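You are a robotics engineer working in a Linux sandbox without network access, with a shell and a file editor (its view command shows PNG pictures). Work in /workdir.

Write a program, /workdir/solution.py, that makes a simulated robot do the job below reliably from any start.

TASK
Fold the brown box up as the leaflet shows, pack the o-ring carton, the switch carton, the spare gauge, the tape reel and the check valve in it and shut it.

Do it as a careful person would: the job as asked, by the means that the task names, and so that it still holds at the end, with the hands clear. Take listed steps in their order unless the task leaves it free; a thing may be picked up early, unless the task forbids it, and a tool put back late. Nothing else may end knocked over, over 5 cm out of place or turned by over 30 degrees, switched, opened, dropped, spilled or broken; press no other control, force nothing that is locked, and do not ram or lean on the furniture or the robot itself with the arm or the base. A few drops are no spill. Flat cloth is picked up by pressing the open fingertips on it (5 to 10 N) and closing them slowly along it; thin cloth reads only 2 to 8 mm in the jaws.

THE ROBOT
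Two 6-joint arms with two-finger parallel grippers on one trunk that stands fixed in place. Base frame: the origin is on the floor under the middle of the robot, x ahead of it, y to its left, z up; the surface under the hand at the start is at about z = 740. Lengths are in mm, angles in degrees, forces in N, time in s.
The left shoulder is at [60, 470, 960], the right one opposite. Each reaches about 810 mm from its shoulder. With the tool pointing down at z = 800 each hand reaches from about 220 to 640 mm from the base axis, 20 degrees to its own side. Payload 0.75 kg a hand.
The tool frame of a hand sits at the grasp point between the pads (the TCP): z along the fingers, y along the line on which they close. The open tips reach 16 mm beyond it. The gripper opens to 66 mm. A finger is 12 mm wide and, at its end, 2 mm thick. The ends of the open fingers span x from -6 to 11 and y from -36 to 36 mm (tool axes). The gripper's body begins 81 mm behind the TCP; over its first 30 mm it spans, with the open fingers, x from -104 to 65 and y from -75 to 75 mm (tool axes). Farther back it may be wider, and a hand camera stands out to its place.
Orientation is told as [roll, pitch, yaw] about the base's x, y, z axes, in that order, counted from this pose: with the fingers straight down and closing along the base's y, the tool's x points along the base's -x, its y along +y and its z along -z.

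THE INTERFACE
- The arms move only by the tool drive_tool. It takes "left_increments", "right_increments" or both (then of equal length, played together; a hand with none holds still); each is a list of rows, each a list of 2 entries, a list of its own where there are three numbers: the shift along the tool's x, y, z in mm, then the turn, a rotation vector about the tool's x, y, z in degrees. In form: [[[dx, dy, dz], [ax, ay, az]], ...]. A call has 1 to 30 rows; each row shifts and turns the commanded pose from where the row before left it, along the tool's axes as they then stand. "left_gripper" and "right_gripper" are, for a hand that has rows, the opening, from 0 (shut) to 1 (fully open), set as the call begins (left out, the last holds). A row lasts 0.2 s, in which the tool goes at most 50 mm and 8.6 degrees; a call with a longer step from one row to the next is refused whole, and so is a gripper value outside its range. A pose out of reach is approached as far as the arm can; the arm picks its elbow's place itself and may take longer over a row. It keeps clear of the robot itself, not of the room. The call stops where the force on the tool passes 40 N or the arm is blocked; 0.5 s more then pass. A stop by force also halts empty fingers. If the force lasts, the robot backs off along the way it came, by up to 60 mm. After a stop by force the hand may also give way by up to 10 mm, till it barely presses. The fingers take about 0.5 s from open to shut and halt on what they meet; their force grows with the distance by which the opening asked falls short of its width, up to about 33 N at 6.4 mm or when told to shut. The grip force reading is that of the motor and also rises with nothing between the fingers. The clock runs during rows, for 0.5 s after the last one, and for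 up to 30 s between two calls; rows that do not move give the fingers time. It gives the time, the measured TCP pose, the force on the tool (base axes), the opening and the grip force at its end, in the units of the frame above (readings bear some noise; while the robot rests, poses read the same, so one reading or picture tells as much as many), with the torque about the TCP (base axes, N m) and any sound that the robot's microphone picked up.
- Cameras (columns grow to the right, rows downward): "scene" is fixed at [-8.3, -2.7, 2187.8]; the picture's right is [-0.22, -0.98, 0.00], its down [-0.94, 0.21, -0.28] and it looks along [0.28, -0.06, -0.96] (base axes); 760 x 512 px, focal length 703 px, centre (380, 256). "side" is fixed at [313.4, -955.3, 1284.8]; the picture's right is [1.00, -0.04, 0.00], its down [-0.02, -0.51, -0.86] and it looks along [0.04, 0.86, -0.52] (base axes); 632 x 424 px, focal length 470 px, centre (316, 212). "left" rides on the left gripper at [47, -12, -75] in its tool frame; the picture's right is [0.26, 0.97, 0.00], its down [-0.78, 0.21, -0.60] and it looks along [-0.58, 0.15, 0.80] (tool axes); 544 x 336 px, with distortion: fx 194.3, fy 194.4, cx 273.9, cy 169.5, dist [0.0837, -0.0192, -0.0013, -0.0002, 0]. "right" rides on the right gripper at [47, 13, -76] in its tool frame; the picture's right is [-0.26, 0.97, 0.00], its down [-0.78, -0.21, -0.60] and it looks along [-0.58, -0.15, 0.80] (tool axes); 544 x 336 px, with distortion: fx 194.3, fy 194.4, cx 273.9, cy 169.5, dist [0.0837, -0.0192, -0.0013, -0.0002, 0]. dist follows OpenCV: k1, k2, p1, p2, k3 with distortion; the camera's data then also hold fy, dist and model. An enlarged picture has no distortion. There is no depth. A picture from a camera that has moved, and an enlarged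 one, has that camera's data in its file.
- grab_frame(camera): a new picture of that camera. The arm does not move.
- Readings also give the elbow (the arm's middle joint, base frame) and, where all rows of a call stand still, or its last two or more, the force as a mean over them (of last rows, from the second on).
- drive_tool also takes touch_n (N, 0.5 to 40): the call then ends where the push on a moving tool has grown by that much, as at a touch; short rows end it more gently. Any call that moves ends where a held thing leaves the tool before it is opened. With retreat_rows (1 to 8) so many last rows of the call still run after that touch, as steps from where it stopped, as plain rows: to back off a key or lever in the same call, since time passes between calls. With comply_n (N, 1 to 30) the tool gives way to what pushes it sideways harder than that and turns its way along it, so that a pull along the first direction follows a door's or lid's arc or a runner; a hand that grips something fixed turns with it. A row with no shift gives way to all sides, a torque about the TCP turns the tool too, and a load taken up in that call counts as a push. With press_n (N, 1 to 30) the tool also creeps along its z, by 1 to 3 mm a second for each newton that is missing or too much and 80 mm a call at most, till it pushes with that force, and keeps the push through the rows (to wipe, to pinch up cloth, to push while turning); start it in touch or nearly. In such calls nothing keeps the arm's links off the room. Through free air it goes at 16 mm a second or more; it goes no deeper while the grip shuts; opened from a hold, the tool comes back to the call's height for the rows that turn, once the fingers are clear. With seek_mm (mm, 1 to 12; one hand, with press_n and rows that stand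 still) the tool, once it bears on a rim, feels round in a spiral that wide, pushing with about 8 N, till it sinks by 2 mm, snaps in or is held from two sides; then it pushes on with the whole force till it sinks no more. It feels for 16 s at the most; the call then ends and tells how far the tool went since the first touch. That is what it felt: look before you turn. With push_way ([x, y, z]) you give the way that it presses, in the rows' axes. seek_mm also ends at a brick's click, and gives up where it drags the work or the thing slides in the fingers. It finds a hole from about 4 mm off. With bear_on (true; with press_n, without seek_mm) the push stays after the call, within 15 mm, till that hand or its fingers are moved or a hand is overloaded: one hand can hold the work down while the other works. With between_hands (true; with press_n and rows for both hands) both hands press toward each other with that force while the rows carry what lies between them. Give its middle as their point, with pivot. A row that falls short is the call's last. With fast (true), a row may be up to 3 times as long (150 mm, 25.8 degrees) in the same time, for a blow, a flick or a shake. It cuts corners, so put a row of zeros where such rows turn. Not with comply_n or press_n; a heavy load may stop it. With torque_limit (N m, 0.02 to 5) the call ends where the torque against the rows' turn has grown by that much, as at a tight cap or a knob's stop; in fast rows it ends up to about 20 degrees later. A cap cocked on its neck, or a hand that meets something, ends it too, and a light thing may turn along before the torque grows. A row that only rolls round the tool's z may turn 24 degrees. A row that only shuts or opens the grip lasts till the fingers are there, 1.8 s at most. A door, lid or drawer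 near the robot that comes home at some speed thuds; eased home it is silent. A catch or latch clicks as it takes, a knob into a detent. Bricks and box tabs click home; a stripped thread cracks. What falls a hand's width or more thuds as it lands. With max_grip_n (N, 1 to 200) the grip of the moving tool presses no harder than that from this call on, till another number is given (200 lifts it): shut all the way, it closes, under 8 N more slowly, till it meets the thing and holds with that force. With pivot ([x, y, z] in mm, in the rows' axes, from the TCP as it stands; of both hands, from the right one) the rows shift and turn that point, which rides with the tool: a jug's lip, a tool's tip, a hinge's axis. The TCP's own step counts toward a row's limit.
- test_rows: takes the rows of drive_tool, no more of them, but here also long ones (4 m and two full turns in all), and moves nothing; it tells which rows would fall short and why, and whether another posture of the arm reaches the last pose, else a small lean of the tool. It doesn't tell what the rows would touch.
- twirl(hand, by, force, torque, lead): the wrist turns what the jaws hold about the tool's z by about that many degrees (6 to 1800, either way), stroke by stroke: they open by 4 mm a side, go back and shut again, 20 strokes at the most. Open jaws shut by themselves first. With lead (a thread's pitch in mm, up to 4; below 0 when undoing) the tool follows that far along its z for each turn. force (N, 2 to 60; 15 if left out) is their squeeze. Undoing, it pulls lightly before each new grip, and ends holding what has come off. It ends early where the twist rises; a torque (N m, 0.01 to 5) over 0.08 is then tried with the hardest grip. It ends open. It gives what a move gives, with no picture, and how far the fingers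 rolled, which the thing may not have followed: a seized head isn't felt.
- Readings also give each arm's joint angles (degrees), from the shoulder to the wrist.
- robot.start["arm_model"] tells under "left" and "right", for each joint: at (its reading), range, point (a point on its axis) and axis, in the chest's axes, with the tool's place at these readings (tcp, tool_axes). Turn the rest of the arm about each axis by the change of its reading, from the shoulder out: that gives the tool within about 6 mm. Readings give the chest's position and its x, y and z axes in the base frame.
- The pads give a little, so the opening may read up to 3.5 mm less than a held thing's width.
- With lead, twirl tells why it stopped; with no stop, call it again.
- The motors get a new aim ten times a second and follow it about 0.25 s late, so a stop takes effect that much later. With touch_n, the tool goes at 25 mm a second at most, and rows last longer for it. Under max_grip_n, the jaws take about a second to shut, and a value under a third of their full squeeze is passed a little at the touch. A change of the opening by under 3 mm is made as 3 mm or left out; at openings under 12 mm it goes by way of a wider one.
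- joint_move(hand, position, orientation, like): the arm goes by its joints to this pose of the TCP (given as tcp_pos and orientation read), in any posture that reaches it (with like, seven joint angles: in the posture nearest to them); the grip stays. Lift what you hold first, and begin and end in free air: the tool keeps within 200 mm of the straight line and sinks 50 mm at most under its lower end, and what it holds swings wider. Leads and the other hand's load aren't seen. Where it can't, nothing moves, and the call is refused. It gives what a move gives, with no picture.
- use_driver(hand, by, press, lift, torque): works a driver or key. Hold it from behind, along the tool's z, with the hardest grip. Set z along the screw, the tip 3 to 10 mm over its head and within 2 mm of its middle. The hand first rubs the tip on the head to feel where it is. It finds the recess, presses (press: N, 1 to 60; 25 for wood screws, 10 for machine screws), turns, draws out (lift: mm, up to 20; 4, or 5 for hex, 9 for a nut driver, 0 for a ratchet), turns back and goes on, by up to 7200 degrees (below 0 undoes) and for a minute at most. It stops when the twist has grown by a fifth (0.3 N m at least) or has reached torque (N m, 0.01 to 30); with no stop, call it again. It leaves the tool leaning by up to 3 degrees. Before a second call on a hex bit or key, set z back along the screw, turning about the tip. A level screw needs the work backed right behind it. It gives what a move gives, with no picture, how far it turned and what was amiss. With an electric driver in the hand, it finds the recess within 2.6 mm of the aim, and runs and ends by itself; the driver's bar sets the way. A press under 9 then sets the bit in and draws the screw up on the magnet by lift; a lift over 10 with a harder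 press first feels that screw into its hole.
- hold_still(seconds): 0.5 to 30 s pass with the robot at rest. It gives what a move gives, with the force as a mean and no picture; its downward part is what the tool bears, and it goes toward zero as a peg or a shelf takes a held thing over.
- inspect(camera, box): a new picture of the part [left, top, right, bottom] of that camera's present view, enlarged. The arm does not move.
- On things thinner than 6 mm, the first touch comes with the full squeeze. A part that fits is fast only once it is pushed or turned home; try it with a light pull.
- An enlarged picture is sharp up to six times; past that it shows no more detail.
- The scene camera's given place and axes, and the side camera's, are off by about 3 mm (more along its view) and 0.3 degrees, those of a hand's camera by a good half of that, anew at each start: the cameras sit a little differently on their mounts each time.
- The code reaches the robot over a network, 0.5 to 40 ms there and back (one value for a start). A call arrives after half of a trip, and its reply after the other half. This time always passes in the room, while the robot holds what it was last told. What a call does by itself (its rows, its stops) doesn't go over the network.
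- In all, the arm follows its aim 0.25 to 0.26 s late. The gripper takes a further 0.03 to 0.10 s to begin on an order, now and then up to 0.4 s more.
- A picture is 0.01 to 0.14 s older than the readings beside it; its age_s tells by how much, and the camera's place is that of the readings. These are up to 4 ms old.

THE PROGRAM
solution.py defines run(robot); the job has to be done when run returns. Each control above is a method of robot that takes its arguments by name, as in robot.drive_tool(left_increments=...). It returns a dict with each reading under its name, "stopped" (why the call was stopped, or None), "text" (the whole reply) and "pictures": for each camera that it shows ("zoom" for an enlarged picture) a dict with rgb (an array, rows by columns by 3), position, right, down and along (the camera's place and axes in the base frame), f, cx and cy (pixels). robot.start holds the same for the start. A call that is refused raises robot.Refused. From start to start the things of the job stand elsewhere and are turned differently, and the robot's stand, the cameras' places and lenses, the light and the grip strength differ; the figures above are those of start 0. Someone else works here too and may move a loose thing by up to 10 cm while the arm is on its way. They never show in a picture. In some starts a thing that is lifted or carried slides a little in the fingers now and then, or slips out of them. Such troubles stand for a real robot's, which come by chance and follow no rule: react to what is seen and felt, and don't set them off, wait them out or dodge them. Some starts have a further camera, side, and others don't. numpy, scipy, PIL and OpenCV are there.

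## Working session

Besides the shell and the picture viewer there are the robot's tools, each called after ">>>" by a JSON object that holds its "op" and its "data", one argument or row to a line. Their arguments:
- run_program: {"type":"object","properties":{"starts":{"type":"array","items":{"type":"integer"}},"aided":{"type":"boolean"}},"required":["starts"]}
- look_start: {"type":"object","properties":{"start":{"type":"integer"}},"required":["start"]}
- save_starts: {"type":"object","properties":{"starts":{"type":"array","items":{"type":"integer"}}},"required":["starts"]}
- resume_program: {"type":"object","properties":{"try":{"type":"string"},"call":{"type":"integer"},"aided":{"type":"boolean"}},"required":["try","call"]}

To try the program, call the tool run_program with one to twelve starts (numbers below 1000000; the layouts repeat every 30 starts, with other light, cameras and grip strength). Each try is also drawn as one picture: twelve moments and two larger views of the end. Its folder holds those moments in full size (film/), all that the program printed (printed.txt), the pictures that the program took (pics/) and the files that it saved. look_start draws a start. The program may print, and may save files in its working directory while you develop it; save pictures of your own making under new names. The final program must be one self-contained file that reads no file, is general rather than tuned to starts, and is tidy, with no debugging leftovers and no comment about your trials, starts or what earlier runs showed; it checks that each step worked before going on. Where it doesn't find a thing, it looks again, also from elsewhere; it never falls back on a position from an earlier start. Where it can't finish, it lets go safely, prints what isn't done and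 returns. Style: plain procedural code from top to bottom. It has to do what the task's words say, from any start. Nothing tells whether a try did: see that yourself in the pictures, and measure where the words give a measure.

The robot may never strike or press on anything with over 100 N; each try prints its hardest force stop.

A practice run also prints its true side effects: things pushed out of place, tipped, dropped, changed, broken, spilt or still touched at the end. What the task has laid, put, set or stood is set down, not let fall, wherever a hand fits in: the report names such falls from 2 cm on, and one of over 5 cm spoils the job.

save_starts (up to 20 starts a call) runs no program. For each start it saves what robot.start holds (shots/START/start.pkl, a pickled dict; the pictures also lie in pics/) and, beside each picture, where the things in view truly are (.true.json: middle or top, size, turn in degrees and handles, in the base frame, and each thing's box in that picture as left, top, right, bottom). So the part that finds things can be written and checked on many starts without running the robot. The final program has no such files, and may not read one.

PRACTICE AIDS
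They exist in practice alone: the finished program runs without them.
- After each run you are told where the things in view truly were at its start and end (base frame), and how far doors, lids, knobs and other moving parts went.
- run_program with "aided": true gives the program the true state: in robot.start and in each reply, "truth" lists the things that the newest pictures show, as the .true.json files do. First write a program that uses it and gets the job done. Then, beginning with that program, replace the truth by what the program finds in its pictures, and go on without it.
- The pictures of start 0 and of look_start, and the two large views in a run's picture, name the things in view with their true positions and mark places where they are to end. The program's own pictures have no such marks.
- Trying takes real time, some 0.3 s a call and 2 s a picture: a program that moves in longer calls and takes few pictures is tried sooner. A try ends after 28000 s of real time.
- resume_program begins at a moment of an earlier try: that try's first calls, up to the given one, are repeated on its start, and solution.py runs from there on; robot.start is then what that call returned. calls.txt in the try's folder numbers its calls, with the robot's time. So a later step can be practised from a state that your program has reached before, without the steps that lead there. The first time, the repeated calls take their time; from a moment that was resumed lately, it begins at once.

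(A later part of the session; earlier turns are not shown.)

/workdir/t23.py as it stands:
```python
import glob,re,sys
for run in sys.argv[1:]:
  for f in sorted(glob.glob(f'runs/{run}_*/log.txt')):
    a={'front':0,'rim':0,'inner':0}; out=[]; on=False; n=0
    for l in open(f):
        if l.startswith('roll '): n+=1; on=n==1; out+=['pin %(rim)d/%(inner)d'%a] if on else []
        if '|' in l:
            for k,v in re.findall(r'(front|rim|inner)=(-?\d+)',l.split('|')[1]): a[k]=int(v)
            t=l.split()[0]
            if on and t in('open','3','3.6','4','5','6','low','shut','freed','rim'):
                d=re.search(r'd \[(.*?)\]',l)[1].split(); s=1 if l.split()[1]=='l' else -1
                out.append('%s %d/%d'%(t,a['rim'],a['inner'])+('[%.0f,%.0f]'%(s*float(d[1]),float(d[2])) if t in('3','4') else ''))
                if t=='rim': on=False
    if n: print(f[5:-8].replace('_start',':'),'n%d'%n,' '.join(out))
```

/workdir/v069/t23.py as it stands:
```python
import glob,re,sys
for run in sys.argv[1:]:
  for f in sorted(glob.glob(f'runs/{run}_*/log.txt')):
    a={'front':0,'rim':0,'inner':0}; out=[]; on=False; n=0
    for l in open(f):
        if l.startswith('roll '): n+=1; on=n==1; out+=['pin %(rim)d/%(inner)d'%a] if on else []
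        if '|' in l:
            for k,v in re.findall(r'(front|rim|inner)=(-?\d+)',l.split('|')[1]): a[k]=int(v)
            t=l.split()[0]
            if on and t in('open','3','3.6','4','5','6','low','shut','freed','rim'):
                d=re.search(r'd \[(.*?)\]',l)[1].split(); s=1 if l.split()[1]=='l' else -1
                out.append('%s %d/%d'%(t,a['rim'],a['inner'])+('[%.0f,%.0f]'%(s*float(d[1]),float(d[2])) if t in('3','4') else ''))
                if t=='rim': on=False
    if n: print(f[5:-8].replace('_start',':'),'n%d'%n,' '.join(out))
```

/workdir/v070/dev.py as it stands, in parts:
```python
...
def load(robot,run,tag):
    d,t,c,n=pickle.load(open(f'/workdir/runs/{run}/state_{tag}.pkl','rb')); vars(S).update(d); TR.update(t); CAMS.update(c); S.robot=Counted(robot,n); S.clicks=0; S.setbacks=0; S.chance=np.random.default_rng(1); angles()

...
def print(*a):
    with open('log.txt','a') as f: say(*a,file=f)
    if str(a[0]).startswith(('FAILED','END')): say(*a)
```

```bash
cd /workdir; ls runs | sed 's/_.*//' | sort | uniq -c | tail -12; python3 t23.py 063 064 065 066 067 068 069 2>&1 | cut -c1-220; for f in runs/06[3-9]_*/log.txt runs/070_*/log.txt; do echo -n "${f:5:11} "; grep -m1 -A4 "^roll " $f | grep -E "^(look|open)" | sed 's/\[[^]]*\] err/err/' | tr '\n' ' ' | cut -c1-210; echo; done
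```

```text
      3 059
      6 060
     12 061
      1 062
     12 063
     12 064
     12 065
     12 066
      1 067
      1 068
     12 069
     12 070
063:0 n1 pin 10/39 open 8/28 3 12/31[-1,2] 3.6 33/36 4 49/36[-1,5] 5 86/37 6 97/44 low 97/52 shut 72/108 freed 81/98 rim 90/89
063:10 n1 pin 10/37 open 9/28 3 13/31[-1,2] 3.6 36/34 4 55/34[-2,3] 5 92/32 6 98/42 low 98/49 shut 94/67 shut 86/78 shut 70/108 shut 70/110 freed 80/99 rim 88/91
063:12 n1 pin 5/40 open 9/31 3 13/34[-2,1] 3.6 30/38 4 50/38[-2,4] 5 86/36 6 97/44 low 97/49 shut 70/110 freed 81/98 rim 88/91
063:14 n1 pin 12/38 open 10/30 3 12/31[-0,1] 3.6 33/35 4 50/35[-0,4] 5 93/33 6 98/45 low 98/55 shut 72/100 shut 71/109 freed 80/99 rim 81/99
063:15 n1 pin 15/33 open 14/24 3 20/28[-1,2] 3.6 43/30 4 63/30[-1,3] 5 95/29 6 98/46 low 98/49 shut 85/80 shut 70/110 freed 80/99 rim 90/89
063:16 n1 pin 8/41
063:2 n1 pin 10/38 open 9/29 3 13/33[-1,3] 3.6 33/37 4 50/37[-1,4] 5 89/35 6 97/46 low 97/56 shut 71/110 freed 81/98 rim 88/91
063:5 n1 pin 10/39 open 9/31 3 12/33[-0,3] 3.6 31/38 4 48/38[-1,5] 5 88/35 6 97/45 low 97/51 shut 70/110 freed 81/98 rim 85/95
063:6 n1 pin 6/39 open 9/29 3 11/31[-1,3] 3.6 33/36 4 44/36[-1,5] 5 86/34 6 97/51 low 97/51 shut 90/73 shut 81/87 shut 73/100 shut 71/110 freed 80/99 rim 90/89
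063:7 n6 pin 2/17 shut 7/25 shut 1/48
063:8 n1 pin 14/35 open 11/26 3 14/27[-0,2] 3.6 36/32 4 54/32[-1,5] 5 84/39 6 97/47 low 97/55 shut 70/110 freed 81/98 rim 90/89
066:0 n1 pin -2/16 open 9/37 3 9/37[-1,2] 3.6 25/45 4 45/45[-0,3] 5 80/44 6 96/47 low 96/51 shut 77/92 shut 71/110 freed 80/100 rim 87/92
066:10 n1 pin 0/14 open 9/30 3 12/32[-0,2] 3.6 35/36 4 52/36[-1,3] 5 89/35 6 97/45 low 97/49 shut 89/74 shut 78/90 shut 70/110 freed 81/98 rim 89/91
066:12 n1 pin -2/15 open 9/37 3 10/37[-3,2] 3.6 24/45 4 40/46[-2,4] 5 78/46 6 96/46 low 96/50 shut 73/107 freed 82/97 rim 86/93
066:14 n1 pin 0/14 open 10/33 3 12/33[-1,2] 3.6 29/38 4 47/38[-1,4] 5 92/34 6 98/44 low 98/51 shut 85/80 shut 67/113 freed 81/98 rim 88/91
066:15 n1 pin 0/18 open 10/38 3 11/38[-3,3] 3.6 28/48 4 43/48[-2,5] 5 82/46 6 96/50 low 96/54 shut 75/106 freed 81/98 rim 90/89
066:16 n1 pin -1/15 open 10/39 3 9/35[-3,3] 3.6 21/46 4 36/51[-2,5] 5 77/50 6 88/57 low 96/57 shut 82/85 shut 70/110 freed 80/99 rim 81/99
066:17 n1 pin -2/11 open 10/34 3 11/34[-3,3] 3.6 29/41 4 44/41[-2,4] 5 84/39 6 97/44 low 97/51 shut 89/74 shut 80/88 shut 71/103 shut 70/110 freed 81/98 rim 92/87
066:2 n1 pin -2/15 open 9/36 3 11/38[-2,3] 3.6 27/46 4 42/47[-2,4] 5 78/46 6 96/47 low 96/52 shut 70/110 freed 81/98 rim 81/98
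066:5 n1 pin -1/16 open 10/38 3 10/38[-2,3] 3.6 23/49 4 34/59[-1,4] 5 67/58 6 88/59 low 93/57 shut 70/110 freed 79/100 rim 93/86
066:6 n4 pin -1/17 open 10/39 3 9/36[-5,5] 3.6 15/53 4 17/73[-2,4] 5 14/112 6 14/132 low 11/135 shut 54/124 freed 45/120 rim 33/89
066:7 n1 pin -2/17 open 10/39 3 10/39[-4,4] 3.6 21/50 4 31/58[-2,5] 5 68/57 6 88/57 low 94/57 shut 78/91 shut 70/110 freed 78/100 rim 82/97
066:8 n1 pin 0/19 open 9/36 3 10/38[-4,4] 3.6 23/49 4 34/58[-2,5] 5 71/56 6 90/57 low 96/57 shut 70/110 freed 81/98 rim 84/95
069:1 n1 pin -1/12 open 9/29 3 13/32[-2,3] 3.6 34/35 4 50/35[-2,5] 5 91/34 6 98/45 low 98/55 shut 70/110 freed 82/97 rim 90/90
069:12 n1 pin -2/11 open 9/32 3 11/32[-1,2] 3.6 27/37 4 46/37[-1,4] 5 77/42 6 97/46 low 97/50 shut 70/110 freed 81/98 rim 83/96
069:13 n1 pin -1/14 open 9/28 3 14/32[-2,3] 3.6 34/35 4 54/35[-2,3] 5 92/33 6 98/46 low 98/52 shut 69/111 freed 81/98 rim 89/90
069:15 n1 pin -2/12 open 9/30 3 12/31[-1,3] 3.6 35/35 4 54/35[-2,4] 5 82/42 6 97/49 low 97/57 shut 70/110 freed 81/98 rim 83/96
069:16 n1 pin 0/13 open 9/29 3 13/31[-2,3] 3.6 34/34 4 51/34[-1,3] 5 89/33 6 97/44 low 97/52 shut 89/74 shut 80/88 shut 71/110 freed 81/98 rim 90/90
069:17 n1 pin 0/18 open 9/33 3 9/32[-2,3] 3.6 25/39 4 42/39[-0,5] 5 78/43 6 97/46 low 97/52 shut 93/68 shut 83/83 shut 76/94 shut 70/110 freed 81/98 rim 93/86
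069:18 n1 pin 0/16 open 8/28 3 13/33[-2,2] 3.6 30/36 4 47/36[-1,5] 5 88/36 6 98/43 low 98/48 shut 90/72 shut 70/110 freed 83/98 rim 95/84
069:19 n1 pin -1/11 open 9/29 3 12/31[-1,3] 3.6 32/35 4 48/35[-1,5] 5 92/35 6 98/43 low 98/51 shut 83/83 shut 70/110 freed 81/98 rim 92/87
069:3 n1 pin 0/11 open 9/28 3 13/29[-0,2] 3.6 36/32 4 54/32[0,3] 5 70/36 6 98/43 low 98/50 shut 85/80 shut 71/110 freed 81/98 rim 94/85
069:4 n1 pin -2/11 open 10/40 3 10/36[-3,3] 3.6 27/45 4 46/45[-2,3] 5 85/42 6 97/47 low 97/53 shut 88/75 shut 70/109 shut 79/101 freed 80/98 rim 84/95
069:9 n1 pin 0/12 open 9/33 3 12/34[-3,3] 3.6 33/39 4 51/39[-2,5] 5 92/34 6 98/47 low 98/56 shut 80/88 shut 70/110 freed 80/99 rim 86/93
063_start0/ look48 l 64 err [12.2 -0.2  0.1]  open l d [2.  1.2 1. ] rot [0.  0.2 0.3] F [-3.1  3.2  2.2] w 40.2 0.1 | front=58 rim=8 inner=28 box [404.   2. 741. 180.] 

063_start10 look51 l 42 err [ 1.4 -4.4 -0.1]  open l d [0.7 1.1 1. ] rot [-0.1 -0.1  0.4] F [-3.8  4.6  0.9] w 40.3 0.1 | front=58 rim=9 inner=28 box [ 415.    2.  741. -179.] 

063_start12 look49 l 46 err [-0.  -0.8 -0.3]  open l d [1.1 0.3 1. ] rot [-0.1  0.3  0.3] F [-2.4  3.5  1.9] w 40.3 0.0 | front=57 rim=9 inner=31 box [414.  -4. 741. 179.] 

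063_start14 look50 l 48 err [-0.4  1.5  0.2]  open l d [3.  2.2 0.4] rot [-0.1  0.   0.1] F [-2.7  4.3  2.3] w 39.5 0.0 | front=56 rim=10 inner=30 box [ 409.   -6.  741. -180.] 

063_start15 look50 l 33 err [3.4 2.  0.4]  open l d [2.1 1.2 2.7] rot [-0.2  0.1  0.8] F [-1.8  4.5  4.1] w 40.4 0.0 | front=57 rim=14 inner=24 box [ 411.    0.  741. -179.] 

063_start16 look55 l 7 err [-4.8  9.1 -2.3] inner=11(16) 

063_start17 
063_start2/ look50 l 63 err [-2.   0.4  0.1]  open l d [2.  0.4 1.7] rot [-0.3  0.3  0.5] F [-2.8  3.4  1.7] w 39.4 0.0 | front=58 rim=9 inner=29 box [415.   0. 741. 179.] 

063_start5/ look51 r 59 err [3.9 7.4 0.4]  open r d [ 1.9 -1.7  0.9] rot [ 0.3  0.2 -0.7] F [-2.4 -3.4  2.5] w 40.3 0.2 | rim=9 inner=31 front=57 box [412. -10. 741.  -2.] 

063_start6/ look43 l 59 err [ 1.2 -3.9 -1.1]  open l d [3.6 0.9 1.7] rot [-0.1  0.2  0.4] F [-2.3  3.9  2.9] w 40.1 0.1 | inner=29 rim=9 front=57 box [ 415.   -5.  741. -180.] 

063_start7/ look52 s 116 err [-9.8 -7.2 -0.7] front=90(2) rim=90(2) inner=90(17) 

063_start8/ look48 l 47 err [-6.3 -1.6  0.4]  open l d [1.8 1.8 1.1] rot [-0.5  0.2  0.5] F [-1.8  4.5  1.8] w 40.3 0.2 | front=56 rim=11 inner=26 box [ 418.   -2.  741. -180.] 

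064_start0/ 
064_start10 
064_start12 
064_start14 
064_start15 
064_start16 
064_start17 
064_start2/ 
064_start5/ 
064_start6/ 
064_start7/ 
064_start8/ 
065_start0/ 
065_start12 
065_start14 
065_start15 
065_start16 
065_start17 
065_start3/ 
065_start5/ 
065_start6/ 
065_start7/ 
065_start8/ 
065_start9/ 
066_start0/ look60 l 76 err [11.8  0.2  0.4]  open l d [ 2.2  1.8 -0.4] rot [-0.   0.2  0.4] F [-2.7  5.   1.9] w 40.2 0.0 | front=54 rim=9 inner=37 box [396. -10. 741. 179.] 

066_start10 look52 l 50 err [ 1.3 -4.3 -0.6]  open l d [1.  0.3 1. ] rot [-0.2  0.3  0.4] F [-2.9  5.3  2. ] w 39.3 0.1 | front=58 rim=9 inner=30 box [398.   0. 741. 179.] 

066_start12 look54 l 47 err [ 0.5 -1.8 -0.1]  open l d [2.  0.6 0.9] rot [-0.2 -0.   0.7] F [-0.8  3.1  2.7] w 40.1 0.1 | front=54 rim=9 inner=37 box [401. -14. 741. 179.] 

066_start14 look49 l 44 err [-0.5  0.6 -0.3]  open l d [2.2 1.6 1.6] rot [-0.1  0.2  0.2] F [-2.6  3.6  2.4] w 39.5 0.2 | front=55 rim=10 inner=33 box [ 405.   -3.  741. -179.] 

066_start15 look54 l 31 err [3.  1.8 0.9]  open l d [ 2.6 -0.3  0.9] rot [0.1 0.2 0.6] F [-2.9  5.1  2. ] w 40.2 0.1 | front=54 rim=10 inner=38 box [397. -15. 741. 179.] 

066_start16 look49 l 51 err [-3.7  1.7 -0.2]  open l d [1.6 1.7 0.2] rot [ 0.  -0.1  0.7] F [-1.6  3.8  2.6] w 39.7 0.0 | front=51 rim=10 inner=39 box [407. -15. 741. 177.] 

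066_start17 look43 l 46 err [ 2.7 -2.1  0.5]  open l d [1.6 0.8 1.6] rot [-0.1  0.1  0.6] F [-3.1  4.2  2.8] w 40.0 0.0 | rim=10 inner=34 front=55 box [402.  -4. 741. 177.] 

066_start2/ look57 l 65 err [-1.4  1.7  0.3]  open l d [ 1.5  1.1 -0.1] rot [0.  0.2 0.6] F [-2.1  4.2  2. ] w 40.0 0.0 | front=55 rim=9 inner=36 box [408. -10. 741. 179.] 

066_start5/ look43 r 71 err [4.3 6.5 0.5]  open r d [ 1.5 -1.8  0. ] rot [ 0.1  0.  -0.7] F [-2.9 -3.9  1.8] w 40.2 0.0 | rim=10 inner=38 front=54 box [407.   7. 741.   0.] 

066_start6/ look47 l 53 err [ 0.9 -2.9 -1.3]  open l d [3.1 0.7 0.8] rot [ 0.  -0.   0.4] F [-1.7  4.4  1.5] w 40.0 0.0 | inner=39 rim=10 front=52 box [404.  -9. 741. 179.] 

066_start7/ look44 r 76 err [-1.8 -4.5 -0.1]  open r d [ 2.3 -2.   0.4] rot [ 0.2  0.1 -0.5] F [-2.9 -3.7  1.4] w 39.8 0.1 | inner=39 rim=10 front=52 box [406.  13. 741.   2.] 

066_start8/ look45 l 37 err [-6.3 -1.2  0.3]  open l d [1.4 0.1 0.9] rot [-0.2  0.   0.7] F [-1.9  4.2  2.9] w 40.0 0.0 | front=55 rim=9 inner=36 box [408.  -6. 741. 179.] 

069_start0/ 
069_start1/ look46 l 59 err [-0.4  2.7  0.8]  open l d [2.8 0.8 1.3] rot [-0.2 -0.   0.6] F [-1.4  4.2  2.5] w 40.5 0.1 | front=58 rim=9 inner=29 box [402. -16. 741. 178.] 

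069_start12 look52 l 45 err [ 0.6 -0.7  0.1]  open l d [1.8 1.  1.7] rot [-0.2  0.1  0.8] F [-1.8  4.2  2.4] w 40.3 0.1 | front=56 rim=9 inner=32 box [404. -13. 741. 179.] 

069_start13 look44 l 29 err [-0.1 -1.9  0.3]  open l d [3.  1.3 0.8] rot [-0.2  0.3  0.6] F [-1.5  3.2  1.5] w 40.2 0.0 | front=58 rim=9 inner=28 box [ 411.   -7.  741. -180.] 

069_start15 look52 l 41 err [3.1 2.2 0.4]  open l d [2.1 0.3 0.5] rot [-0.3  0.4  0.9] F [-2.8  3.6  1.2] w 40.3 0.0 | front=57 rim=9 inner=30 box [406. -10. 741. 180.] 

069_start16 look47 l 57 err [-4.2  1.1  0.7]  open l d [1.5 1.5 1.3] rot [-0.1  0.   0. ] F [-2.3  4.2  1.1] w 40.0 0.1 | front=57 rim=9 inner=29 box [405. -17. 741. 178.] 

069_start17 look52 l 45 err [ 2.6 -2.3 -0.1]  open l d [2.1 1.4 2. ] rot [-0.1 -0.   0.7] F [-3.1  3.4  2.8] w 39.8 0.1 | rim=9 inner=33 front=55 box [ 389.  -31.  741. -180.] 

069_start18 look44 l 35 err [0.8 1.  0.2]  open l d [2.4 1.4 1.1] rot [-0.   0.   0.7] F [-2.5  5.1  1.7] w 40.5 0.0 | rim=8 inner=28 front=59 box [404. -12. 741. 177.] 

069_start19 look55 l 47 err [3.6 3.1 0.1]  open l d [2.4 1.3 2.2] rot [-0.2 -0.   0.6] F [-2.   3.9  3. ] w 40.3 0.1 | front=57 rim=9 inner=29 box [402. -10. 741. 178.] 

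069_start3/ look48 l 63 err [-2.9 -1.6 -0.7]  open l d [2.7 0.7 1. ] rot [-0.3  0.2  0.3] F [-2.9  4.5  2.4] w 39.7 0.1 | front=58 rim=9 inner=28 box [408.  -9. 741. 179.] 

069_start4/ look47 r 75 err [ 4.  -2.7 -0.4]  open r d [ 1.9 -1.7  0.2] rot [ 0.1  0.2 -0.7] F [-2.9 -4.6  2.7] w 39.8 0.1 | rim=10 inner=40 front=51 box [404.  17. 741.   1.] 

069_start9/ look47 l 44 err [-2.  -1.9 -0.6]  open l d [1.4 0.4 0.3] rot [-0.2  0.2  0.2] F [-2.9  3.6  3.3] w 40.3 0.1 | front=56 rim=9 inner=33 box [406.  -6. 741. 179.] 

070_start0/ look55 l 63 err [12.4  0.4  0.7]  open l d [2.  0.7 1.4] rot [-0.3  0.3  0.7] F [-1.   3.9  2.9] w 40.2 0.0 | front=59 rim=8 inner=27 box [393. -10. 741. 179.] 

070_start32 look43 l 39 err [ 2.1 -0.2  0.6]  open l d [2.1 1.6 1.4] rot [-0.   0.1  0.2] F [-2.4  5.4  2.6] w 39.5 0.1 | front=57 rim=10 inner=30 box [401.  -7. 741. 177.] 

070_start34 look45 r 79 err [ 3.5 -1.7  0.5]  open r d [ 2.3 -1.5  0.6] rot [-0.1  0.1 -0.5] F [-2.8 -4.8  1.7] w 40.2 0.1 | front=46 rim=12 inner=48 box [401.  15. 741.   1.] 

070_start35 look43 r 76 err [5.3 6.1 0.6]  open r d [ 2.  -2.4  0.7] rot [-0.  -0.2 -0.5] F [-2.  -5.3  1.4] w 40.3 0.1 | inner=44 rim=11 front=49 box [401.  14. 741.   0.] 

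070_start36 look52 l 41 err [-0.7 -5.4 -1.2]  open l d [3.2 0.4 1.5] rot [-0.3  0.1  0.7] F [-1.7  3.8  2.4] w 40.2 0.1 | inner=32 rim=10 front=56 box [ 408.  -10.  741. -180.] 

070_start37 look48 r 67 err [-2.7 -4.  -0.6]  open r d [ 3.5 -1.2  0.8] rot [ 0.4  0.2 -0.6] F [-2.2 -3.6  1.6] w 40.0 0.0 | rim=9 inner=31 front=56 box [407.  11. 741.   2.] 

070_start38 look45 l 65 err [-5.9 -0.5  0.5]  open l d [2.2 1.  0.8] rot [-0.1  0.4  0.5] F [-2.3  5.7  2.5] w 40.3 0.0 | front=57 rim=9 inner=29 box [409.  -8. 741. 177.] 

070_start40 look43 l 28 err [-0.8 -5.1 -0.7]  open l d [1.9 1.5 0.9] rot [-0.2  0.2  0.8] F [-3.1  4.8  2.5] w 40.0 0.2 | front=52 rim=10 inner=40 box [406.  -8. 741. 180.] 

070_start41 look59 l 58 err [-3.6  2.1  0.8]  open l d [3.1 0.6 1.5] rot [-0.3  0.1  0.7] F [-1.3  3.7  2.4] w 40.2 0.0 | front=58 rim=9 inner=29 box [406.  -9. 741. 178.] 

070_start44 look49 l 57 err [1.8 2.  0.5]  open l d [2.3 1.6 1.5] rot [-0.2 -0.1  0.5] F [-1.8  4.2  2.7] w 39.4 0.2 | front=57 rim=10 inner=29 box [403. -13. 741. 178.] 

070_start46 look47 l 54 err [-4.5  1.2  0. ]  open l d [2.2 1.6 1.2] rot [-0.3 -0.   0.3] F [-2.8  4.   2.7] w 40.3 0.1 | front=56 rim=10 inner=32 box [412.  -6. 741. 179.] 

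070_start49 look47 l 53 err [1.8 2.4 0.7]  open l d [1.9 0.6 1.4] rot [-0.   0.2  0.4] F [-2.8  5.3  2.2] w 39.5 0.1 | inner=27 rim=10 front=58 box [401. -12. 741. 178.] 
```

```bash
cd /workdir; cat sim2d.py; cat opt2d.py | head -60; cat box.py | sed -n 1,110p
```

```text
import numpy as np
np.set_printoptions(precision=1,suppress=True,linewidth=170)
r=np.radians
def d(a): return np.stack([np.cos(a),np.sin(a)],-1)
def n(a): return np.stack([np.sin(a),-np.cos(a)],-1)   # outer normal
def spot(l,f=None,s=80,u=30,b=90):
    H=np.array([86.5,1.5])+53.1*d(r(b))
    if f is None: return H+np.asarray(s)[...,None]*d(r(b+l))+1.5*n(r(b+l)),-n(r(b+l))
    return H+162.9*d(r(b+l))+np.asarray(u)[...,None]*d(r(b+l+f))+1.5*n(r(b+l+f)),-n(r(b+l+f))
def cross(a,b): return a[...,0]*b[...,1]-a[...,1]*b[...,0]
def simulate(plan,N=200,seed=0,err=1.0,steps=450,feq=66,verbose=False,**fix):
    """plan: list of (tag,P1,F1,P2,F2,weight); linear in between"""
    g=np.random.default_rng(seed); U=lambda a,b:g.uniform(a,b,N)
    P=dict(mup=U(.4,1.1),mut=U(.2,.5),W=U(1.2,2.2),k=U(.8,1.6),muc=U(.3,.55),st=U(1,3)); P.update({k:U(*v) for k,v in fix.items()})
    e1,e2=err*g.normal(0,2.2,(N,2)),err*g.normal(0,2.2,(N,2)); ey=err*g.normal(0,2,N)
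    K1,K2=np.linalg.inv([[3.3,-1.2],[-1.2,2.8]]),np.linalg.inv([[3.1,1.2],[1.2,2.5]])
    C1,C2=np.linalg.inv(K1),np.linalg.inv(K2)
    q=np.c_[ey,np.full(N,r(90)),r(plan[0][5])+np.zeros(N),np.full(N,r(feq-3))]; v=np.zeros((N,4))
    X=[plan[0][1]+e1+[1,6],plan[0][3]+e2]; V=[np.zeros((N,2)),np.zeros((N,2))]
    eq=np.c_[np.full(N,r(39)),r(.58*plan[0][5]-13)+np.zeros(N),np.full(N,r(feq))]; kk=P['k'][:,None]*57.3*np.array([1.1,1.05,1]); hf=np.zeros((N,3))
    tf=np.zeros(N); T=np.zeros((4,N)); kc=8.; M=np.array([60,3.5e5,6e5,5e4]); m=25.; out={}; hold=1
    for a,b in zip(plan,plan[1:]):
      ns=int(steps*b[6])
      for i in range(ns):
        w=min(1,(i+1)/(ns*.85)); G=[(1-w)*(a[1]+a[2]@C1)+w*(b[1]+b[2]@C1)+e1,(1-w)*(a[3]+a[4]@C2)+w*(b[3]+b[4]@C2)+e2]
        ph=np.cumsum(q[:,1:],1); D=d(ph); Nn=n(ph)
        O=np.c_[86.5+q[:,0],np.full(N,1.5)]; H=O+53.1*D[:,0]; C=H+162.9*D[:,1]; E=C+44.5*D[:,2]
        Q=np.zeros((N,4)); down=P['W'].copy()
        def vel(pt,lv):
            u=np.c_[v[:,0],np.zeros(N)]
            for j,o in enumerate((O,H,C)[:lv]): x=pt-o; u=u+v[:,j+1,None]*np.c_[-x[:,1],x[:,0]]
            return u
        def apply(pt,F,lv,ext=True):
            if ext: Q[:,0]+=F[:,0]; down[:]-=F[:,1]
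            for j,o in enumerate((O,H,C)[:lv]): Q[:,j+1]+=cross(pt-o,F)
        Fn=[]
        for j,(o,L,lv) in enumerate(((H,163,2),(C,45.5,3))):
            x=X[j]-o; s=(x*D[:,j+1]).sum(1); gap=(x*Nn[:,j+1]).sum(1)-1.5
            Nf=np.where((s>-1)&(s<L)&(gap>-4),np.maximum(0,-kc*gap),0)
            T[j]=np.clip(T[j]+kc*((V[j]-vel(X[j],lv))*D[:,j+1]).sum(1),-P['mup']*Nf,P['mup']*Nf)
            F=-Nf[:,None]*Nn[:,j+1]+T[j][:,None]*D[:,j+1]; apply(X[j],F,lv); Fn.append((Nf,s))
            V[j]=.85*V[j]+(P["st"][:,None]*(G[j]-X[j])@(K1,K2)[j]-F)/m; 
        tip=E+1.5*Nn[:,2]; dy,dz=-78+q[:,0]-tip[:,0],56-tip[:,1]; inside=(dy>0)&(dz>0); top=inside&(dz<dy); ut=vel(tip,3)
        Nf=kc*np.where(inside,np.minimum(dy,dz),0)
        T[2]=np.clip(T[2]-kc*np.where(top,ut[:,0]-v[:,0],ut[:,1]),-P['muc']*Nf,P['muc']*Nf)
        apply(tip,np.where(top[:,None],np.c_[T[2],Nf],np.c_[Nf,T[2]]),3,False)
        apply(H+.55*(C-H),np.tile([0,-.2],(N,1)),2,False)
        al=180-np.degrees(ph[:,1]); bmin=r(87.3-(al-16)*.15)
        Q[:,1]+=kc*2800*(np.maximum(0,bmin-q[:,1])-np.maximum(0,q[:,1]-r(90.5)))
        eq=np.maximum(eq,.58*q[:,1:]-r(13)); hf=np.clip(hf-kk*30*v[:,1:],-kk*r(5),kk*r(5)); Q[:,1:]+=hf-kk*(q[:,1:]-eq)
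        lim=P['mut']*np.maximum(down,0)+(20 if b[0]=='held' else 0); tf=np.clip(tf-kc*v[:,0],-lim,lim); Q[:,0]+=tf
        v=.9*v+Q/M; q+=v; X=[X[0]+V[0],X[1]+V[1]]
      out[b[0]]=dict(y=q[:,0]-ey,back=np.degrees(q[:,1]),lid=np.degrees(q[:,2]),flap=np.degrees(q[:,3]),N1=Fn[0][0],N2=Fn[1][0],u=Fn[1][1],d1z=X[0][:,1]-b[1][...,1]-e1[:,1],d2y=X[1][:,0]-b[3][...,0]-e2[:,0],d2z=X[1][:,1]-b[3][...,1]-e2[:,1],tipy=tip[:,0]-q[:,0],tipz=tip[:,1])
      if verbose: print('%-7s'%b[0],' '.join('%s %s'%(k,np.percentile(x,(5,50,95)).round(1 if k[0]=='N' else 0)) for k,x in out[b[0]].items()).replace('. ',' ').replace('.]',']').replace('  ',' '))
    last=out[plan[-1][0]]; ok=(last['tipz']<53)&(last['tipy']>-80)
    return ok,out,P
Z=np.zeros(2)
def old():
    def push(l,F): p,i=spot(l,s=110); return p,F*i
    def tuck(l,f,u=30,gap=0): p,i=spot(l,f,u=u); return p-gap*i,max(0,f-65)/22*i
    pl=[('',*push(58,1.3),*tuck(58,65,gap=12),58,1),('held',*push(58,.8),*tuck(58,65,gap=12),0,2),('near',*push(58,.8),*tuck(58,65,gap=5),0,1)]
    for f,F in ((65,.8),(85,1.1),(105,1.5),(125,1.8)): pl.append(('t%d'%f,*push(58,F),*tuck(58,f),0,1))
    pl+=[('74',*push(73.75,2),*tuck(73.75,120),0,2),('in',*push(79,2),*tuck(79,106,16),0,1)]
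    p=pl[-1][3]; pl.append(('left',*push(79,2),p+[-42,27],Z,0,1)); pl.append(('end',*push(84,2),p+[-42,27],Z,0,1))
    return pl
if __name__=='__main__':
    import time; t=time.time(); ok,out,P=simulate(old(),verbose=True); print(ok.mean(),time.time()-t)
    for k,x in P.items(): print(k,[ok[(x>a)&(x<=b)].mean().round(2) for a,b in zip(*(lambda e:(e,e[1:]))(np.percentile(x,(0,33,66,100))))])
from sim2d import *
import sys,time
A=lambda x:np.asarray(x,float)[...,None]
def new(s,l0,u,f1,f2,f3,Nb,Hb,Vf,Ts,lag):
    o=np.ones_like(s*1.0)
    def push(l,w): p,i=spot(l*o,s=s); return p,A(60/s+w*Nb)*i+A(w*Hb)*[-1,0]
    def tuck(l,f,w,u=u,gap=0): p,i=spot(l*o,f*o,u=u*o); return p-gap*i,A(np.maximum(0,f*o-65)/Ts)*i+A(w*Vf)*[0,1]
    pl=[('',*push(l0,0),*tuck(l0,65,0,gap=12),l0,1),('held',*push(l0,0),*tuck(l0,65,0,gap=12),0,1),('near',*push(l0,0),*tuck(l0,65,0,gap=5),0,1)]
    for w in (0,.33,.67,1): pl.append(('t%.1f'%w,*push(l0,w),*tuck(l0-lag*w,65+w*(f1-65),w),0,1))
    pl+=[('74',*push(74,1),*tuck(74-lag,f2,1),0,2),('in',*push(80,1),*tuck(80,f3,.3,16),0,1)]
    p=pl[-1][3]; pl.append(('left',*push(80,.3),p+[-42,27],Z,0,1)); pl.append(('end',*push(85,.3),p+[-42,27],Z,0,.6))
    return pl
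names='s l0 u f1 f2 f3 Nb Hb Vf Ts lag'.split()
HARD=dict(mup=(.25,.8),mut=(.15,.45))
if __name__=='__main__':
    for mup in ((.25,.4),(.4,.6)):
        ok,out,P=simulate(old(),N=300,mup=mup,err=1.3); print('old',mup,ok.mean(),np.percentile(out['t125']['y'],(5,50,95)),np.percentile(out['t125']['flap'],(5,50,95)))
    mean=np.array([80,61,30,120,120,108,1.5,1,.5,22,1.]); sd=np.array([20,3,4,8,8,8,1,1,.7,5,2.]); g=np.random.default_rng(0)
    lo=np.array([45,52,20,100,100,95,0,-1,-1,12,-4]); hi=np.array([130,66,38,145,140,130,6,5,3,60,8])
    for it in range(9):
        X=np.clip(g.normal(mean,sd,(2500,11)),lo,hi); ok,out,P=simulate(new(*X.T),N=2500,seed=it,err=1.4,steps=300,**HARD)
        sc=ok*(1+np.clip(out['74']['tipy']+78,0,10)/10)-abs(out['in']['y'])/25
        Zs=(X-mean)/sd; F=np.c_[np.ones(len(X)),Zs,*[(x-x.mean())/x.std() for x in P.values()]]; c=np.linalg.lstsq(F,sc,rcond=None)[0][1:12]
        print(it,ok.mean().round(3),sc.mean().round(2),dict(zip(names,mean.round(1).tolist())),(c*100).round(),flush=True)
        mean=np.clip(mean+sd*np.clip(c*7,-.8,.8),lo,hi); sd*=.9
    ok,out,P=simulate(new(*mean),N=400,err=1.4,verbose=True,**HARD); print(ok.mean()); print('old',simulate(old(),N=400,err=1.4,**HARD)[0].mean())


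# The blank in its own axes (y toward the lid): parent, a point on the crease, way outward, outline.
def mirrored(outline):
    return [(-x, y) for x, y in outline][::-1]


SIDE = [(101.5, -83.2), (154.4, -83.2), (154.4, 83.2), (101.5, 83.2)]
EAR = [(104.8, 83.3), (152.6, 83.3), (152.6, 122.6), (142.6, 143.1), (104.8, 143.1)]
FRONT_EAR = [(x, -y) for x, y in EAR][::-1]
WING = [(97, 146), (105, 147.4), (114.9, 153.7), (124, 164), (133, 178), (141.7, 195.4), (141.3, 278.5), (97, 295.8)]
PANELS = {
    "base": (None, (0, 0), (0, 1), [(-101.5, -86.5), (101.5, -86.5), (101.5, 86.5), (-101.5, 86.5)]),
    "side+": ("base", (101.5, 0), (1, 0), SIDE),
    "side-": ("base", (-101.5, 0), (-1, 0), mirrored(SIDE)),
    "front ear+": ("side+", (0, -83.25), (0, -1), FRONT_EAR),
    "front ear-": ("side-", (0, -83.25), (0, -1), mirrored(FRONT_EAR)),
    "back ear+": ("side+", (0, 83.25), (0, 1), EAR),
    "back ear-": ("side-", (0, 83.25), (0, 1), mirrored(EAR)),
    "front": ("base", (0, -86.5), (0, -1), [(-103, -139.5), (103, -139.5), (103, -86.5), (-103, -86.5)]),
    "rim": ("front", (0, -139.5), (0, -1), [(-99, -146.3), (99, -146.3), (99, -139.5), (-99, -139.5)]),
    "inner": ("rim", (0, -146.3), (0, -1), [(-96, -197.5), (96, -197.5), (99, -146.3), (-99, -146.3)]),
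    "back": ("base", (0, 86.5), (0, 1), [(-101.2, 86.5), (101.2, 86.5), (101.2, 139.6), (-101.2, 139.6)]),
    "lid": ("back", (0, 139.6), (0, 1), [(-97.3, 139.6), (97.3, 139.6), (97.3, 302.5), (-97.3, 302.5)]),
    "wing+": ("lid", (97, 0), (1, 0), WING),
    "wing-": ("lid", (-97, 0), (-1, 0), mirrored(WING)),
    "flap": ("lid", (0, 302.5), (0, 1), [(-92, 302.5), (92, 302.5), (80, 347), (-80, 347)]),
}
POSE = ["x", "y", "yaw"]


def within(name, points, margin=0.0):
    """Which of these points, in the blank's axes, lie on a panel."""
    a = np.array(PANELS[name][3], float)
    along = np.roll(a, -1, 0) - a
    out = np.column_stack([along[:, 1], -along[:, 0]]) / np.linalg.norm(along, axis=1)[:, None]
    return (points[:, :2] @ out.T - (a * out).sum(1) <= margin).all(1)


def edges_of(name):
    """Points every few mm along a panel's cut edges, and along the creases of the tray's walls.

    Each row holds a point, the direction outward, and whether the edge is a cut one.
    """
    corners, rows = np.array(PANELS[name][3], float), []
    for a, b in zip(corners, np.roll(corners, -1, 0)):
        n, along = max(1, int(np.linalg.norm(b - a) / 4)), unit(b - a)
        rows += [[*(a + (b - a) * (k + 0.5) / n), 0, along[1], -along[0], 0, 0] for k in range(n)]
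    rows = np.array(rows)
    cut = rows[:, 6] = ~np.any([within(other, rows[:, :3] + rows[:, 3:6]) for other in PANELS], 0)
    rows[~cut, :3] += CREASE_OUT * rows[~cut, 3:6]
    if name == "inner":
        rows[(rows[:, 1] < -197) & (abs(abs(rows[:, 0]) - 55.5) < 16), 1] -= 3.0
    return rows[cut | (name in TRAY)]


CREASE_OUT = 1.0
TRAY = ("side+", "side-", "front", "rim")
EDGES = {name: edges_of(name) for name in PANELS}


def flat_box(x, y, yaw):
    return {**dict.fromkeys(list(PANELS)[1:], 0.0), "x": x, "y": y, "yaw": yaw}


def placed(box):
    """Rotation and shift that take each panel from the blank's axes to where it is."""
    poses = {"base": (rot_z(np.radians(box["yaw"])), np.array([box["x"], box["y"], TABLE + 1.5]))}
    for name, (parent, point, (dx, dy), _) in list(PANELS.items())[1:]:
        R, t = poses[parent]
        bent, point = R @ turn((dy, -dx, 0), box[name]), np.array([*point, 0.0])
        poses[name] = (bent, t + R @ point - bent @ point)
    return poses


def hand_hulls(p, R, opening):
    """Corner points of the convex parts of a hand."""
    def block(*rings):
        return p + np.array([(x, y, z) for xs, ys, z in rings for x in xs for y in ys], float) @ R.T
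    w = opening / 2
    fingers = [block(((-6, 6), (s * w, s * (w + 2)), 0), ((-21, 25), (s * (w + 3), s * (w + 24)), -55),
                     ((-25, 30), (s * (w + 4), s * (w + 24)), -88)) for s in (1, -1)]
    return fingers + [block(((-15, 35), (-75, 75), -88), ((-15, 35), (-75, 75), -117)),
                      block(((-104, 40), (-27, 27), -117), ((-104, 40), (-27, 27), -160)),
                      block(((45, 65), (-25, 25), -83), ((20, 65), (-25, 25), -117)),
                      block(((-35, 35), (-35, 35), -117), ((-35, 35), (-35, 35), -216))]


def other(hand):
    return HANDS[hand == "left"]


def arm_hulls(hand, pose=None, width=None):
    """Corner points of the convex parts of a hand and its arm, where they are or would be."""
    p, R = pose or where(hand)
    _, _, elbow, wrist = forward(hand, inverse(hand, p, R)[0])
    cube = 32 * np.array([(x, y, z) for x in (-1, 1) for y in (-1, 1) for z in (-1, 1)])
    links = [np.vstack([a + cube, b + cube]) for a, b in ((wrist, elbow), (elbow, SHOULDER[hand]))]
    return hand_hulls(p, R, opening(hand) if width is None else width) + links


def box_point(x, y, z=0.0):
    """A place given in the box's axes, z from the table."""
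    return rot_z(np.radians(S.box["yaw"])) @ [x, y, z] + [S.box["x"], S.box["y"], TABLE]


def camera_of(picture):
    return np.column_stack([picture[k] for k in ("right", "down", "along")]), np.array(picture["position"], float)
```

```bash
cd /workdir; grep -n "guard\|slid" runs/069_*/log.txt runs/070_*/log.txt | grep -B1 "guard (" | cut -c1-150 | head -60; grep -n -A48 "^pinch flap" runs/070_start49/log.txt | cut -c1-220; cat plan.py
```

```text
runs/070_start32/log.txt:345:    slid 1.9
runs/070_start32/log.txt:346:guard ('left', 84, 151, 20, 35, 0)
--
runs/070_start37/log.txt:365:    slid 0.8
runs/070_start37/log.txt:366:guard ('right', -84, 151, 0, 35, 90)
--
runs/070_start41/log.txt:456:    slid 1.8
runs/070_start41/log.txt:457:guard ('left', 84, 151, 0, 35, -90)
--
runs/070_start46/log.txt:362:    slid 0.7
runs/070_start46/log.txt:363:guard ('left', 84, 151, 20, 35, 0)
--
runs/070_start49/log.txt:357:    slid 1.9
runs/070_start49/log.txt:358:guard ('left', 84, 151, 0, 35, -90)
344:pinch flap 0.02 right [0, 0, -1]
345-   close 0.00 0.04
346-look62 r 45 [ 0.   0.  -0.  -0.1  0.  -0.2] err [1.7 2.2 0.2] rim=90(82) inner=90(97)
347-shut r d [ 0.3 -4.6  1.4] rot [-0.2 -0.  -0.1] F [-3.1 -2.9 30.3] w 45.8 9.2 | BE-=94 box [381.  12. 741. 180.]
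348-    r2 ph0.9 th4.9 w0.9 P18 [-1.1  0.3  2.5] [ -2. -10.  22.]
349-    r6 ph4.5 th8.5 w0.8 P22 [-1.5  0.3  2.2] [ -3. -12.  25.]
350-    r10 ph8.6 th12.8 w0.6 P22 [-1.4  0.5  1.7] [ -2. -12.  28.]
351-    r15 ph13.6 th18.0 w0.5 P22 [-1.4  0.1  1.2] [ -2. -15.  30.]
352-    r20 ph18.9 th23.4 w0.1 P22 [-1.1  0.3  1. ] [ -1. -16.  34.]
353-    r25 ph24.6 th29.4 w0.0 P20 [-0.4  0.1  0.1] [ -0. -14.  32.]
354-    r31 ph32.0 th35.7 w-2.3 P14 [ 1.  -1.2 -1.7] [  0. -13.  28.]
355-    r37 ph38.0 th41.8 w-2.3 P11 [ 1.  -1.3 -1.8] [  0. -10.  24.]
356-    r42 ph42.4 th45.8 w-2.6 P11 [ 0.4 -0.9 -0.9] [ 3. -9. 24.]
357-    slid 1.9
358-guard ('left', 84, 151, 0, 35, -90)
359-  !! left hand out of reach, approached as far as the arm can: row 29 (row 29: the arm would meet the other arm; short by 4.0 mm and 0.0 degrees)
360-  !! right hand out of reach, approached as far as the arm can: row 1 (row 1: the arm would meet the other arm; short by 9.0 mm and 1.0 degrees)
361-  !! stopped in row 2 (right hand): the held thing left the tool; the commanded pose is now the measured one
362-  !! left hand out of reach, approached as far as the arm can: row 1 (row 1: the arm would meet the other arm; short by 17.0 mm and 1.0 degrees)
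363-  !! right hand out of reach, approached as far as the arm can: row 1 (row 1: the arm would meet the other arm; short by 12.0 mm and 2.0 degrees)
364-pinch was stopped: a pose is out of reach
365-  !! right hand out of reach, approached as far as the arm can: row 2 (row 2: the arm would meet the other arm; short by 3.0 mm and 0.0 degrees)
366-The left hand goes on from its reading: it found no way there; nothing moved
367-  !! right hand out of reach, approached as far as the arm can: row 15 (row 15: joint 6 at its end (1 is at the shoulder); short by 14.0 mm and 2.0 degrees)
368-Traceback (most recent call last):
369-  File "solution.py", line 753, in look_over
370-    park()
371-    ~~~~^^
372-  File "solution.py", line 809, in park
373-    drive({hand: swing(hand, poses[hand]) for hand in away})
374-    ~~~~~^^^^^^^^^^^^^^^^^^^^^^^^^^^^^^^^^^^^^^^^^^^^^^^^^^^
375-  File "solution.py", line 225, in drive
376-    raise Trouble(stopped)
377-<run_path>.Trouble: a pose is out of reach
378-
379-FAILED creasing the lid's wings and flap a pose is out of reach
380-== saved f4 at call 760
381-fail BE+=93 flap=24 W+=129 box [360. -79. 742. 155.]


def hand_solid(width):
    """The faces of a hand's convex parts, their corners, and points all over them, in tool axes."""
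    width = round(width / 11) * 11
    if width not in SOLIDS:
        parts = hand_hulls(np.zeros(3), np.eye(3), width)
        faces = [np.unique(ConvexHull(part).equations.round(3), axis=0) for part in parts]
        grid = np.mgrid[-104:66:14, -75:76:15, -216:1:12].reshape(3, -1).T.astype(float)
        depth = np.min([(grid @ f[:, :3].T + f[:, 3]).max(1) for f in faces], 0)
        SOLIDS[width] = faces, np.vstack(parts), np.vstack(parts + [grid[(depth <= 1) & (depth > -11)]])
    return SOLIDS[width]


SOLIDS = {}


def room(pose, points):
    """How far a hand (place, axes, opening) is from the nearest of some points."""
    local = (points - pose[0]) @ pose[1]
    local = local[(abs(local - [-20, 0, -108]) < [145, 135, 168]).all(1)]
    if not len(local):
        return 60.0
    return min((local @ f[:, :3].T + f[:, 3]).max(1).min() for f in hand_solid(pose[2])[0])


def hand_points(poses):
    """Points all over a hand as it takes these poses."""
    points = np.vstack([p + hand_solid(width)[2] @ R.T for p, R, width in poses])
    return points[np.unique(np.round(points / 12) @ [1e6, 1e3, 1], return_index=True)[1]]


def panel_grid(name):
    corners = np.array(PANELS[name][3], float)
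    grid = np.mgrid[-160:160:12, -200:350:12].reshape(2, -1).T
    rim = [np.linspace(a, b, int(np.linalg.norm(b - a) / 7) + 2) for a, b in zip(corners, np.roll(corners, -1, 0))]
    points = np.vstack(rim + [grid[within(name, grid, -4)]])
    return np.column_stack([points, np.zeros(len(points))])


GRIDS = {name: panel_grid(name) for name in PANELS}


def card_points(box, names=PANELS):
    """Points on those parts of the named panels that stand off the table."""
    poses = placed(box)
    points = np.vstack([GRIDS[name] @ poses[name][0].T + poses[name][1] for name in names])
    return points[points[:, 2] > TABLE + 10]


def family(name):
    """A panel and all that hang on it."""
    return [name] + [n for child in PANELS if PANELS[child][0] == name for n in family(child)]


def shortfall(value, least, wanted):
    """0 for a margin as wide as wanted, 1 for the least that will do, and steeply more below that."""
    k = max(0.0, (wanted - value) / (wanted - least))
    return k * k if k <= 1 else 10 * k


def strain(hand, poses):
    """How near an arm comes to its limits, to its stand or to the table in a series of poses."""
    solved = [inverse(hand, p, R) for p, R, _ in poses]
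    q, span = np.array([s[0] for s in solved]), max(s[1] for s in solved)
    corners = np.vstack([p + (lambda c: c[c[:, 2] < -1])(hand_solid(width)[1]) @ R.T for p, R, width in poses])
    return (shortfall(-span, -594, -555) + shortfall(-q[:, 1].max(), -68, -60)
            + shortfall(q[:, 4].min(), 12, 25) + shortfall(-q[:, 4].max(), -121, -108)
            + shortfall(-abs(q[:, [3, 5]]).max(), -168, -150) + shortfall(-abs(np.diff(q, axis=0)).max(), -70, -25)
            + shortfall(np.maximum(corners[:, 0] - 175, corners[:, 2] - 855).min(), 0, 15)
            + shortfall(corners[:, 2].min() - TABLE, 5, 15))


def ranked(options, poses_of, obstacles, within=1):
    """Options (dislike, hand, ...) with their costs, best first; obstacles are (points, least, wanted)."""
    trials = [(option, poses_of(*option[1:])) for option in options]
    trials = sorted([(option[0] + strain(option[1], poses) + 0.5 * S.setbacks * S.chance.random(), option, poses)
                     for option, poses in trials], key=lambda trial: trial[0])
    results, best = [], np.inf
    for cost, option, poses in trials:
        if cost > best + within:
            break
        cost += sum(shortfall(min(room(pose, points) for pose in poses), least, wanted) for points, least, wanted in obstacles)
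        results.append((cost, option[1:]))
        best = min(best, cost)
    return sorted(results, key=lambda r: r[0])


def afford(cost):
    """Refuse a plan that would take an arm past its limits or into something."""
    if cost > 30:
        raise Trouble("there is no safe way to reach it")


def around(skip=None):
    """The leaflet and the loose things, as an obstacle."""
    return np.vstack([S.leaflet] + [body(name, *place) for name, place in S.things.items() if name != skip]), 2, 15
```

```bash
cd /workdir; sed -n '/^def park/,$p' see.py; grep -n "look45\|^roll" runs/070_start34/log.txt; python3 -c "
import pickle
for k in (44,45,47): print(k,pickle.load(open('runs/070_start34/look%d.pkl'%k,'rb'))[3])
"; grep "saved" runs/070_start34/log.txt runs/070_start49/log.txt; cat mkdev.sh; head -5 runs/070_start34/calls.txt
```

```text
def park(hands=HANDS):
    """Take hands up and out to their own sides."""
    poses = {hand: (np.array([330.0, -SENSE[hand] * 560, 1020.0]), lean(SENSE[hand] * 10, 5)) for hand in hands}
    away = [hand for hand in hands if np.linalg.norm(S.arm[hand].goal[0] - poses[hand][0]) > 40]
    for hand in away:
        rise(hand)
    if away:
        drive({hand: swing(hand, poses[hand]) for hand in away})
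    for hand in away:
        take_over(hand)


def rise(hand, height=830.0):
    p = S.arm[hand].goal[0]
    if p[2] < height - 1:
        move(hand, (p, None, np.zeros(3)), p + (height - p[2]) * UP, wait=0)


def calibrate():
    """Find the blank, and learn from it how far the joints and cameras are off."""
    S.scene_error, S.box = np.zeros(6), flat_box(0, 0, 0)
    park()
    if not any(search_box(scene_view()) for _ in range(3)):
        raise Trouble("the blank is not to be seen")
    fit_box([scene_view()], {"x": 10, "y": 10, "yaw": 4}, (10, 6, 3, 2))
    overhead, views = scene_view(box_point(0, 70), 330), []
    for hand in HANDS:
        s = -SENSE[hand]
        for x, y, z, facing, azimuth, tilt in ((330, 280, 880, -50, 0, 0), (480, 210, 850, -115, -45, 15), (440, 60, 860, -90, -10, 25),
                                               (310, 70, 850, -15, -90, 20), (330, 150, 890, -45, 135, 15), (380, 200, 830, -75, -100, 25)):
            R = lean(s * azimuth, tilt, s * (azimuth - facing))
            drive({hand: swing(hand, (np.array([x, s * y + 0.5 * S.box["y"], z]), R))}, {hand: 66}, wait=4)
            views.append(hand_view(hand))
        S.slip[hand] = finger_slip(hand, views[-6:])
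        park([hand])

    def model(numbers):
        offset = dict(zip(HANDS, (numbers[3:9], numbers[9:15])))
        box = flat_box(*(numbers[:3] + [S.box[name] for name in POSE]))
        return box, [hand_camera(view.hand, view.q + offset[view.hand]) for view in views]
    numbers, _, agree = fit(views, model, [8, 8, 0.6] + [1, 1.5, 1.5, 3, 3, 3] * 2, (36, 30, 22, 14, 8, 5, 3, 3))
    seen(views, model(numbers)[1], None, None, model(numbers)[0])
    S.box = model(numbers)[0]
    if sum(agree.values()) < 600:
        raise Trouble("the hand cameras do not show the blank")
    correct("left", numbers[3:9])
    correct("right", numbers[9:15])
    S.scene_error = fit([overhead], lambda numbers: (S.box, [shifted(overhead.camera, numbers)]),
                        [0.3, 0.3, 0.3, 3, 3, 6], (30, 20, 10, 5, 3))[0]
    survey(scene_view())
225:roll 0.88 right [0, 0, -1] ('left', 0, 60, -40, 35, 0)
227:look45 r 79 [-0.   0.1 -0.   0.3 -0.   0. ] err [ 3.5 -1.7  0.5] 
246:roll 0.87 right [0, 0, -1] ('left', 0, 60, -40, 35, 0)
259:roll_front was stopped: stopped in row 3 (right hand): the force on the tool passed its limit at 44 N (the readings are from after the stop); the commanded pose is now the measured one
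263:roll 1.07 right [0, 0, -1] ('left', 0, 60, -40, 45, -90)
278:roll_front was stopped: stopped in row 2 (right hand): the force on the tool passed its limit at 42 N (the readings are from after the stop); the commanded pose is now the measured one
282:roll 1.18 right [20, 0, -1] ('left', 0, 60, -20, 45, -90)
293:roll_front was stopped: stopped in row 2 (right hand): the force on the tool passed its limit at 40 N (the readings are from after the stop); the commanded pose is now the measured one
304:roll 0.91 right [0, 0, -1] ('left', 0, 60, -40, 35, 0)
315:roll_front was stopped: stopped in row 3 (right hand): the force on the tool passed its limit at 40 N (the readings are from after the stop); the commanded pose is now the measured one
319:roll 1.0 right [0, 0, -1] ('left', 0, 60, -20, 45, 0)
330:roll_front was stopped: stopped in row 3 (right hand): the force on the tool passed its limit at 40 N (the readings are from after the stop); the commanded pose is now the measured one
44 476
45 478
47 517
runs/070_start34/log.txt:== saved s0 at call 37
runs/070_start34/log.txt:== saved s1 at call 245
runs/070_start34/log.txt:== saved s2 at call 451
runs/070_start34/log.txt:== saved f3 at call 678
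runs/070_start49/log.txt:== saved s0 at call 37
runs/070_start49/log.txt:== saved s1 at call 294
runs/070_start49/log.txt:== saved s2 at call 514
runs/070_start49/log.txt:== saved s3 at call 579
runs/070_start49/log.txt:== saved f4 at call 760
cd /workdir; cat core.py box.py plan.py see.py find.py ops.py pack.py lid.py main.py dev.py devrun.py > solution.py
1 0.7 s joint_move
2 1.5 s joint_move
3 7.4 s drive_tool
4 8.1 s joint_move
5 8.8 s joint_move
```

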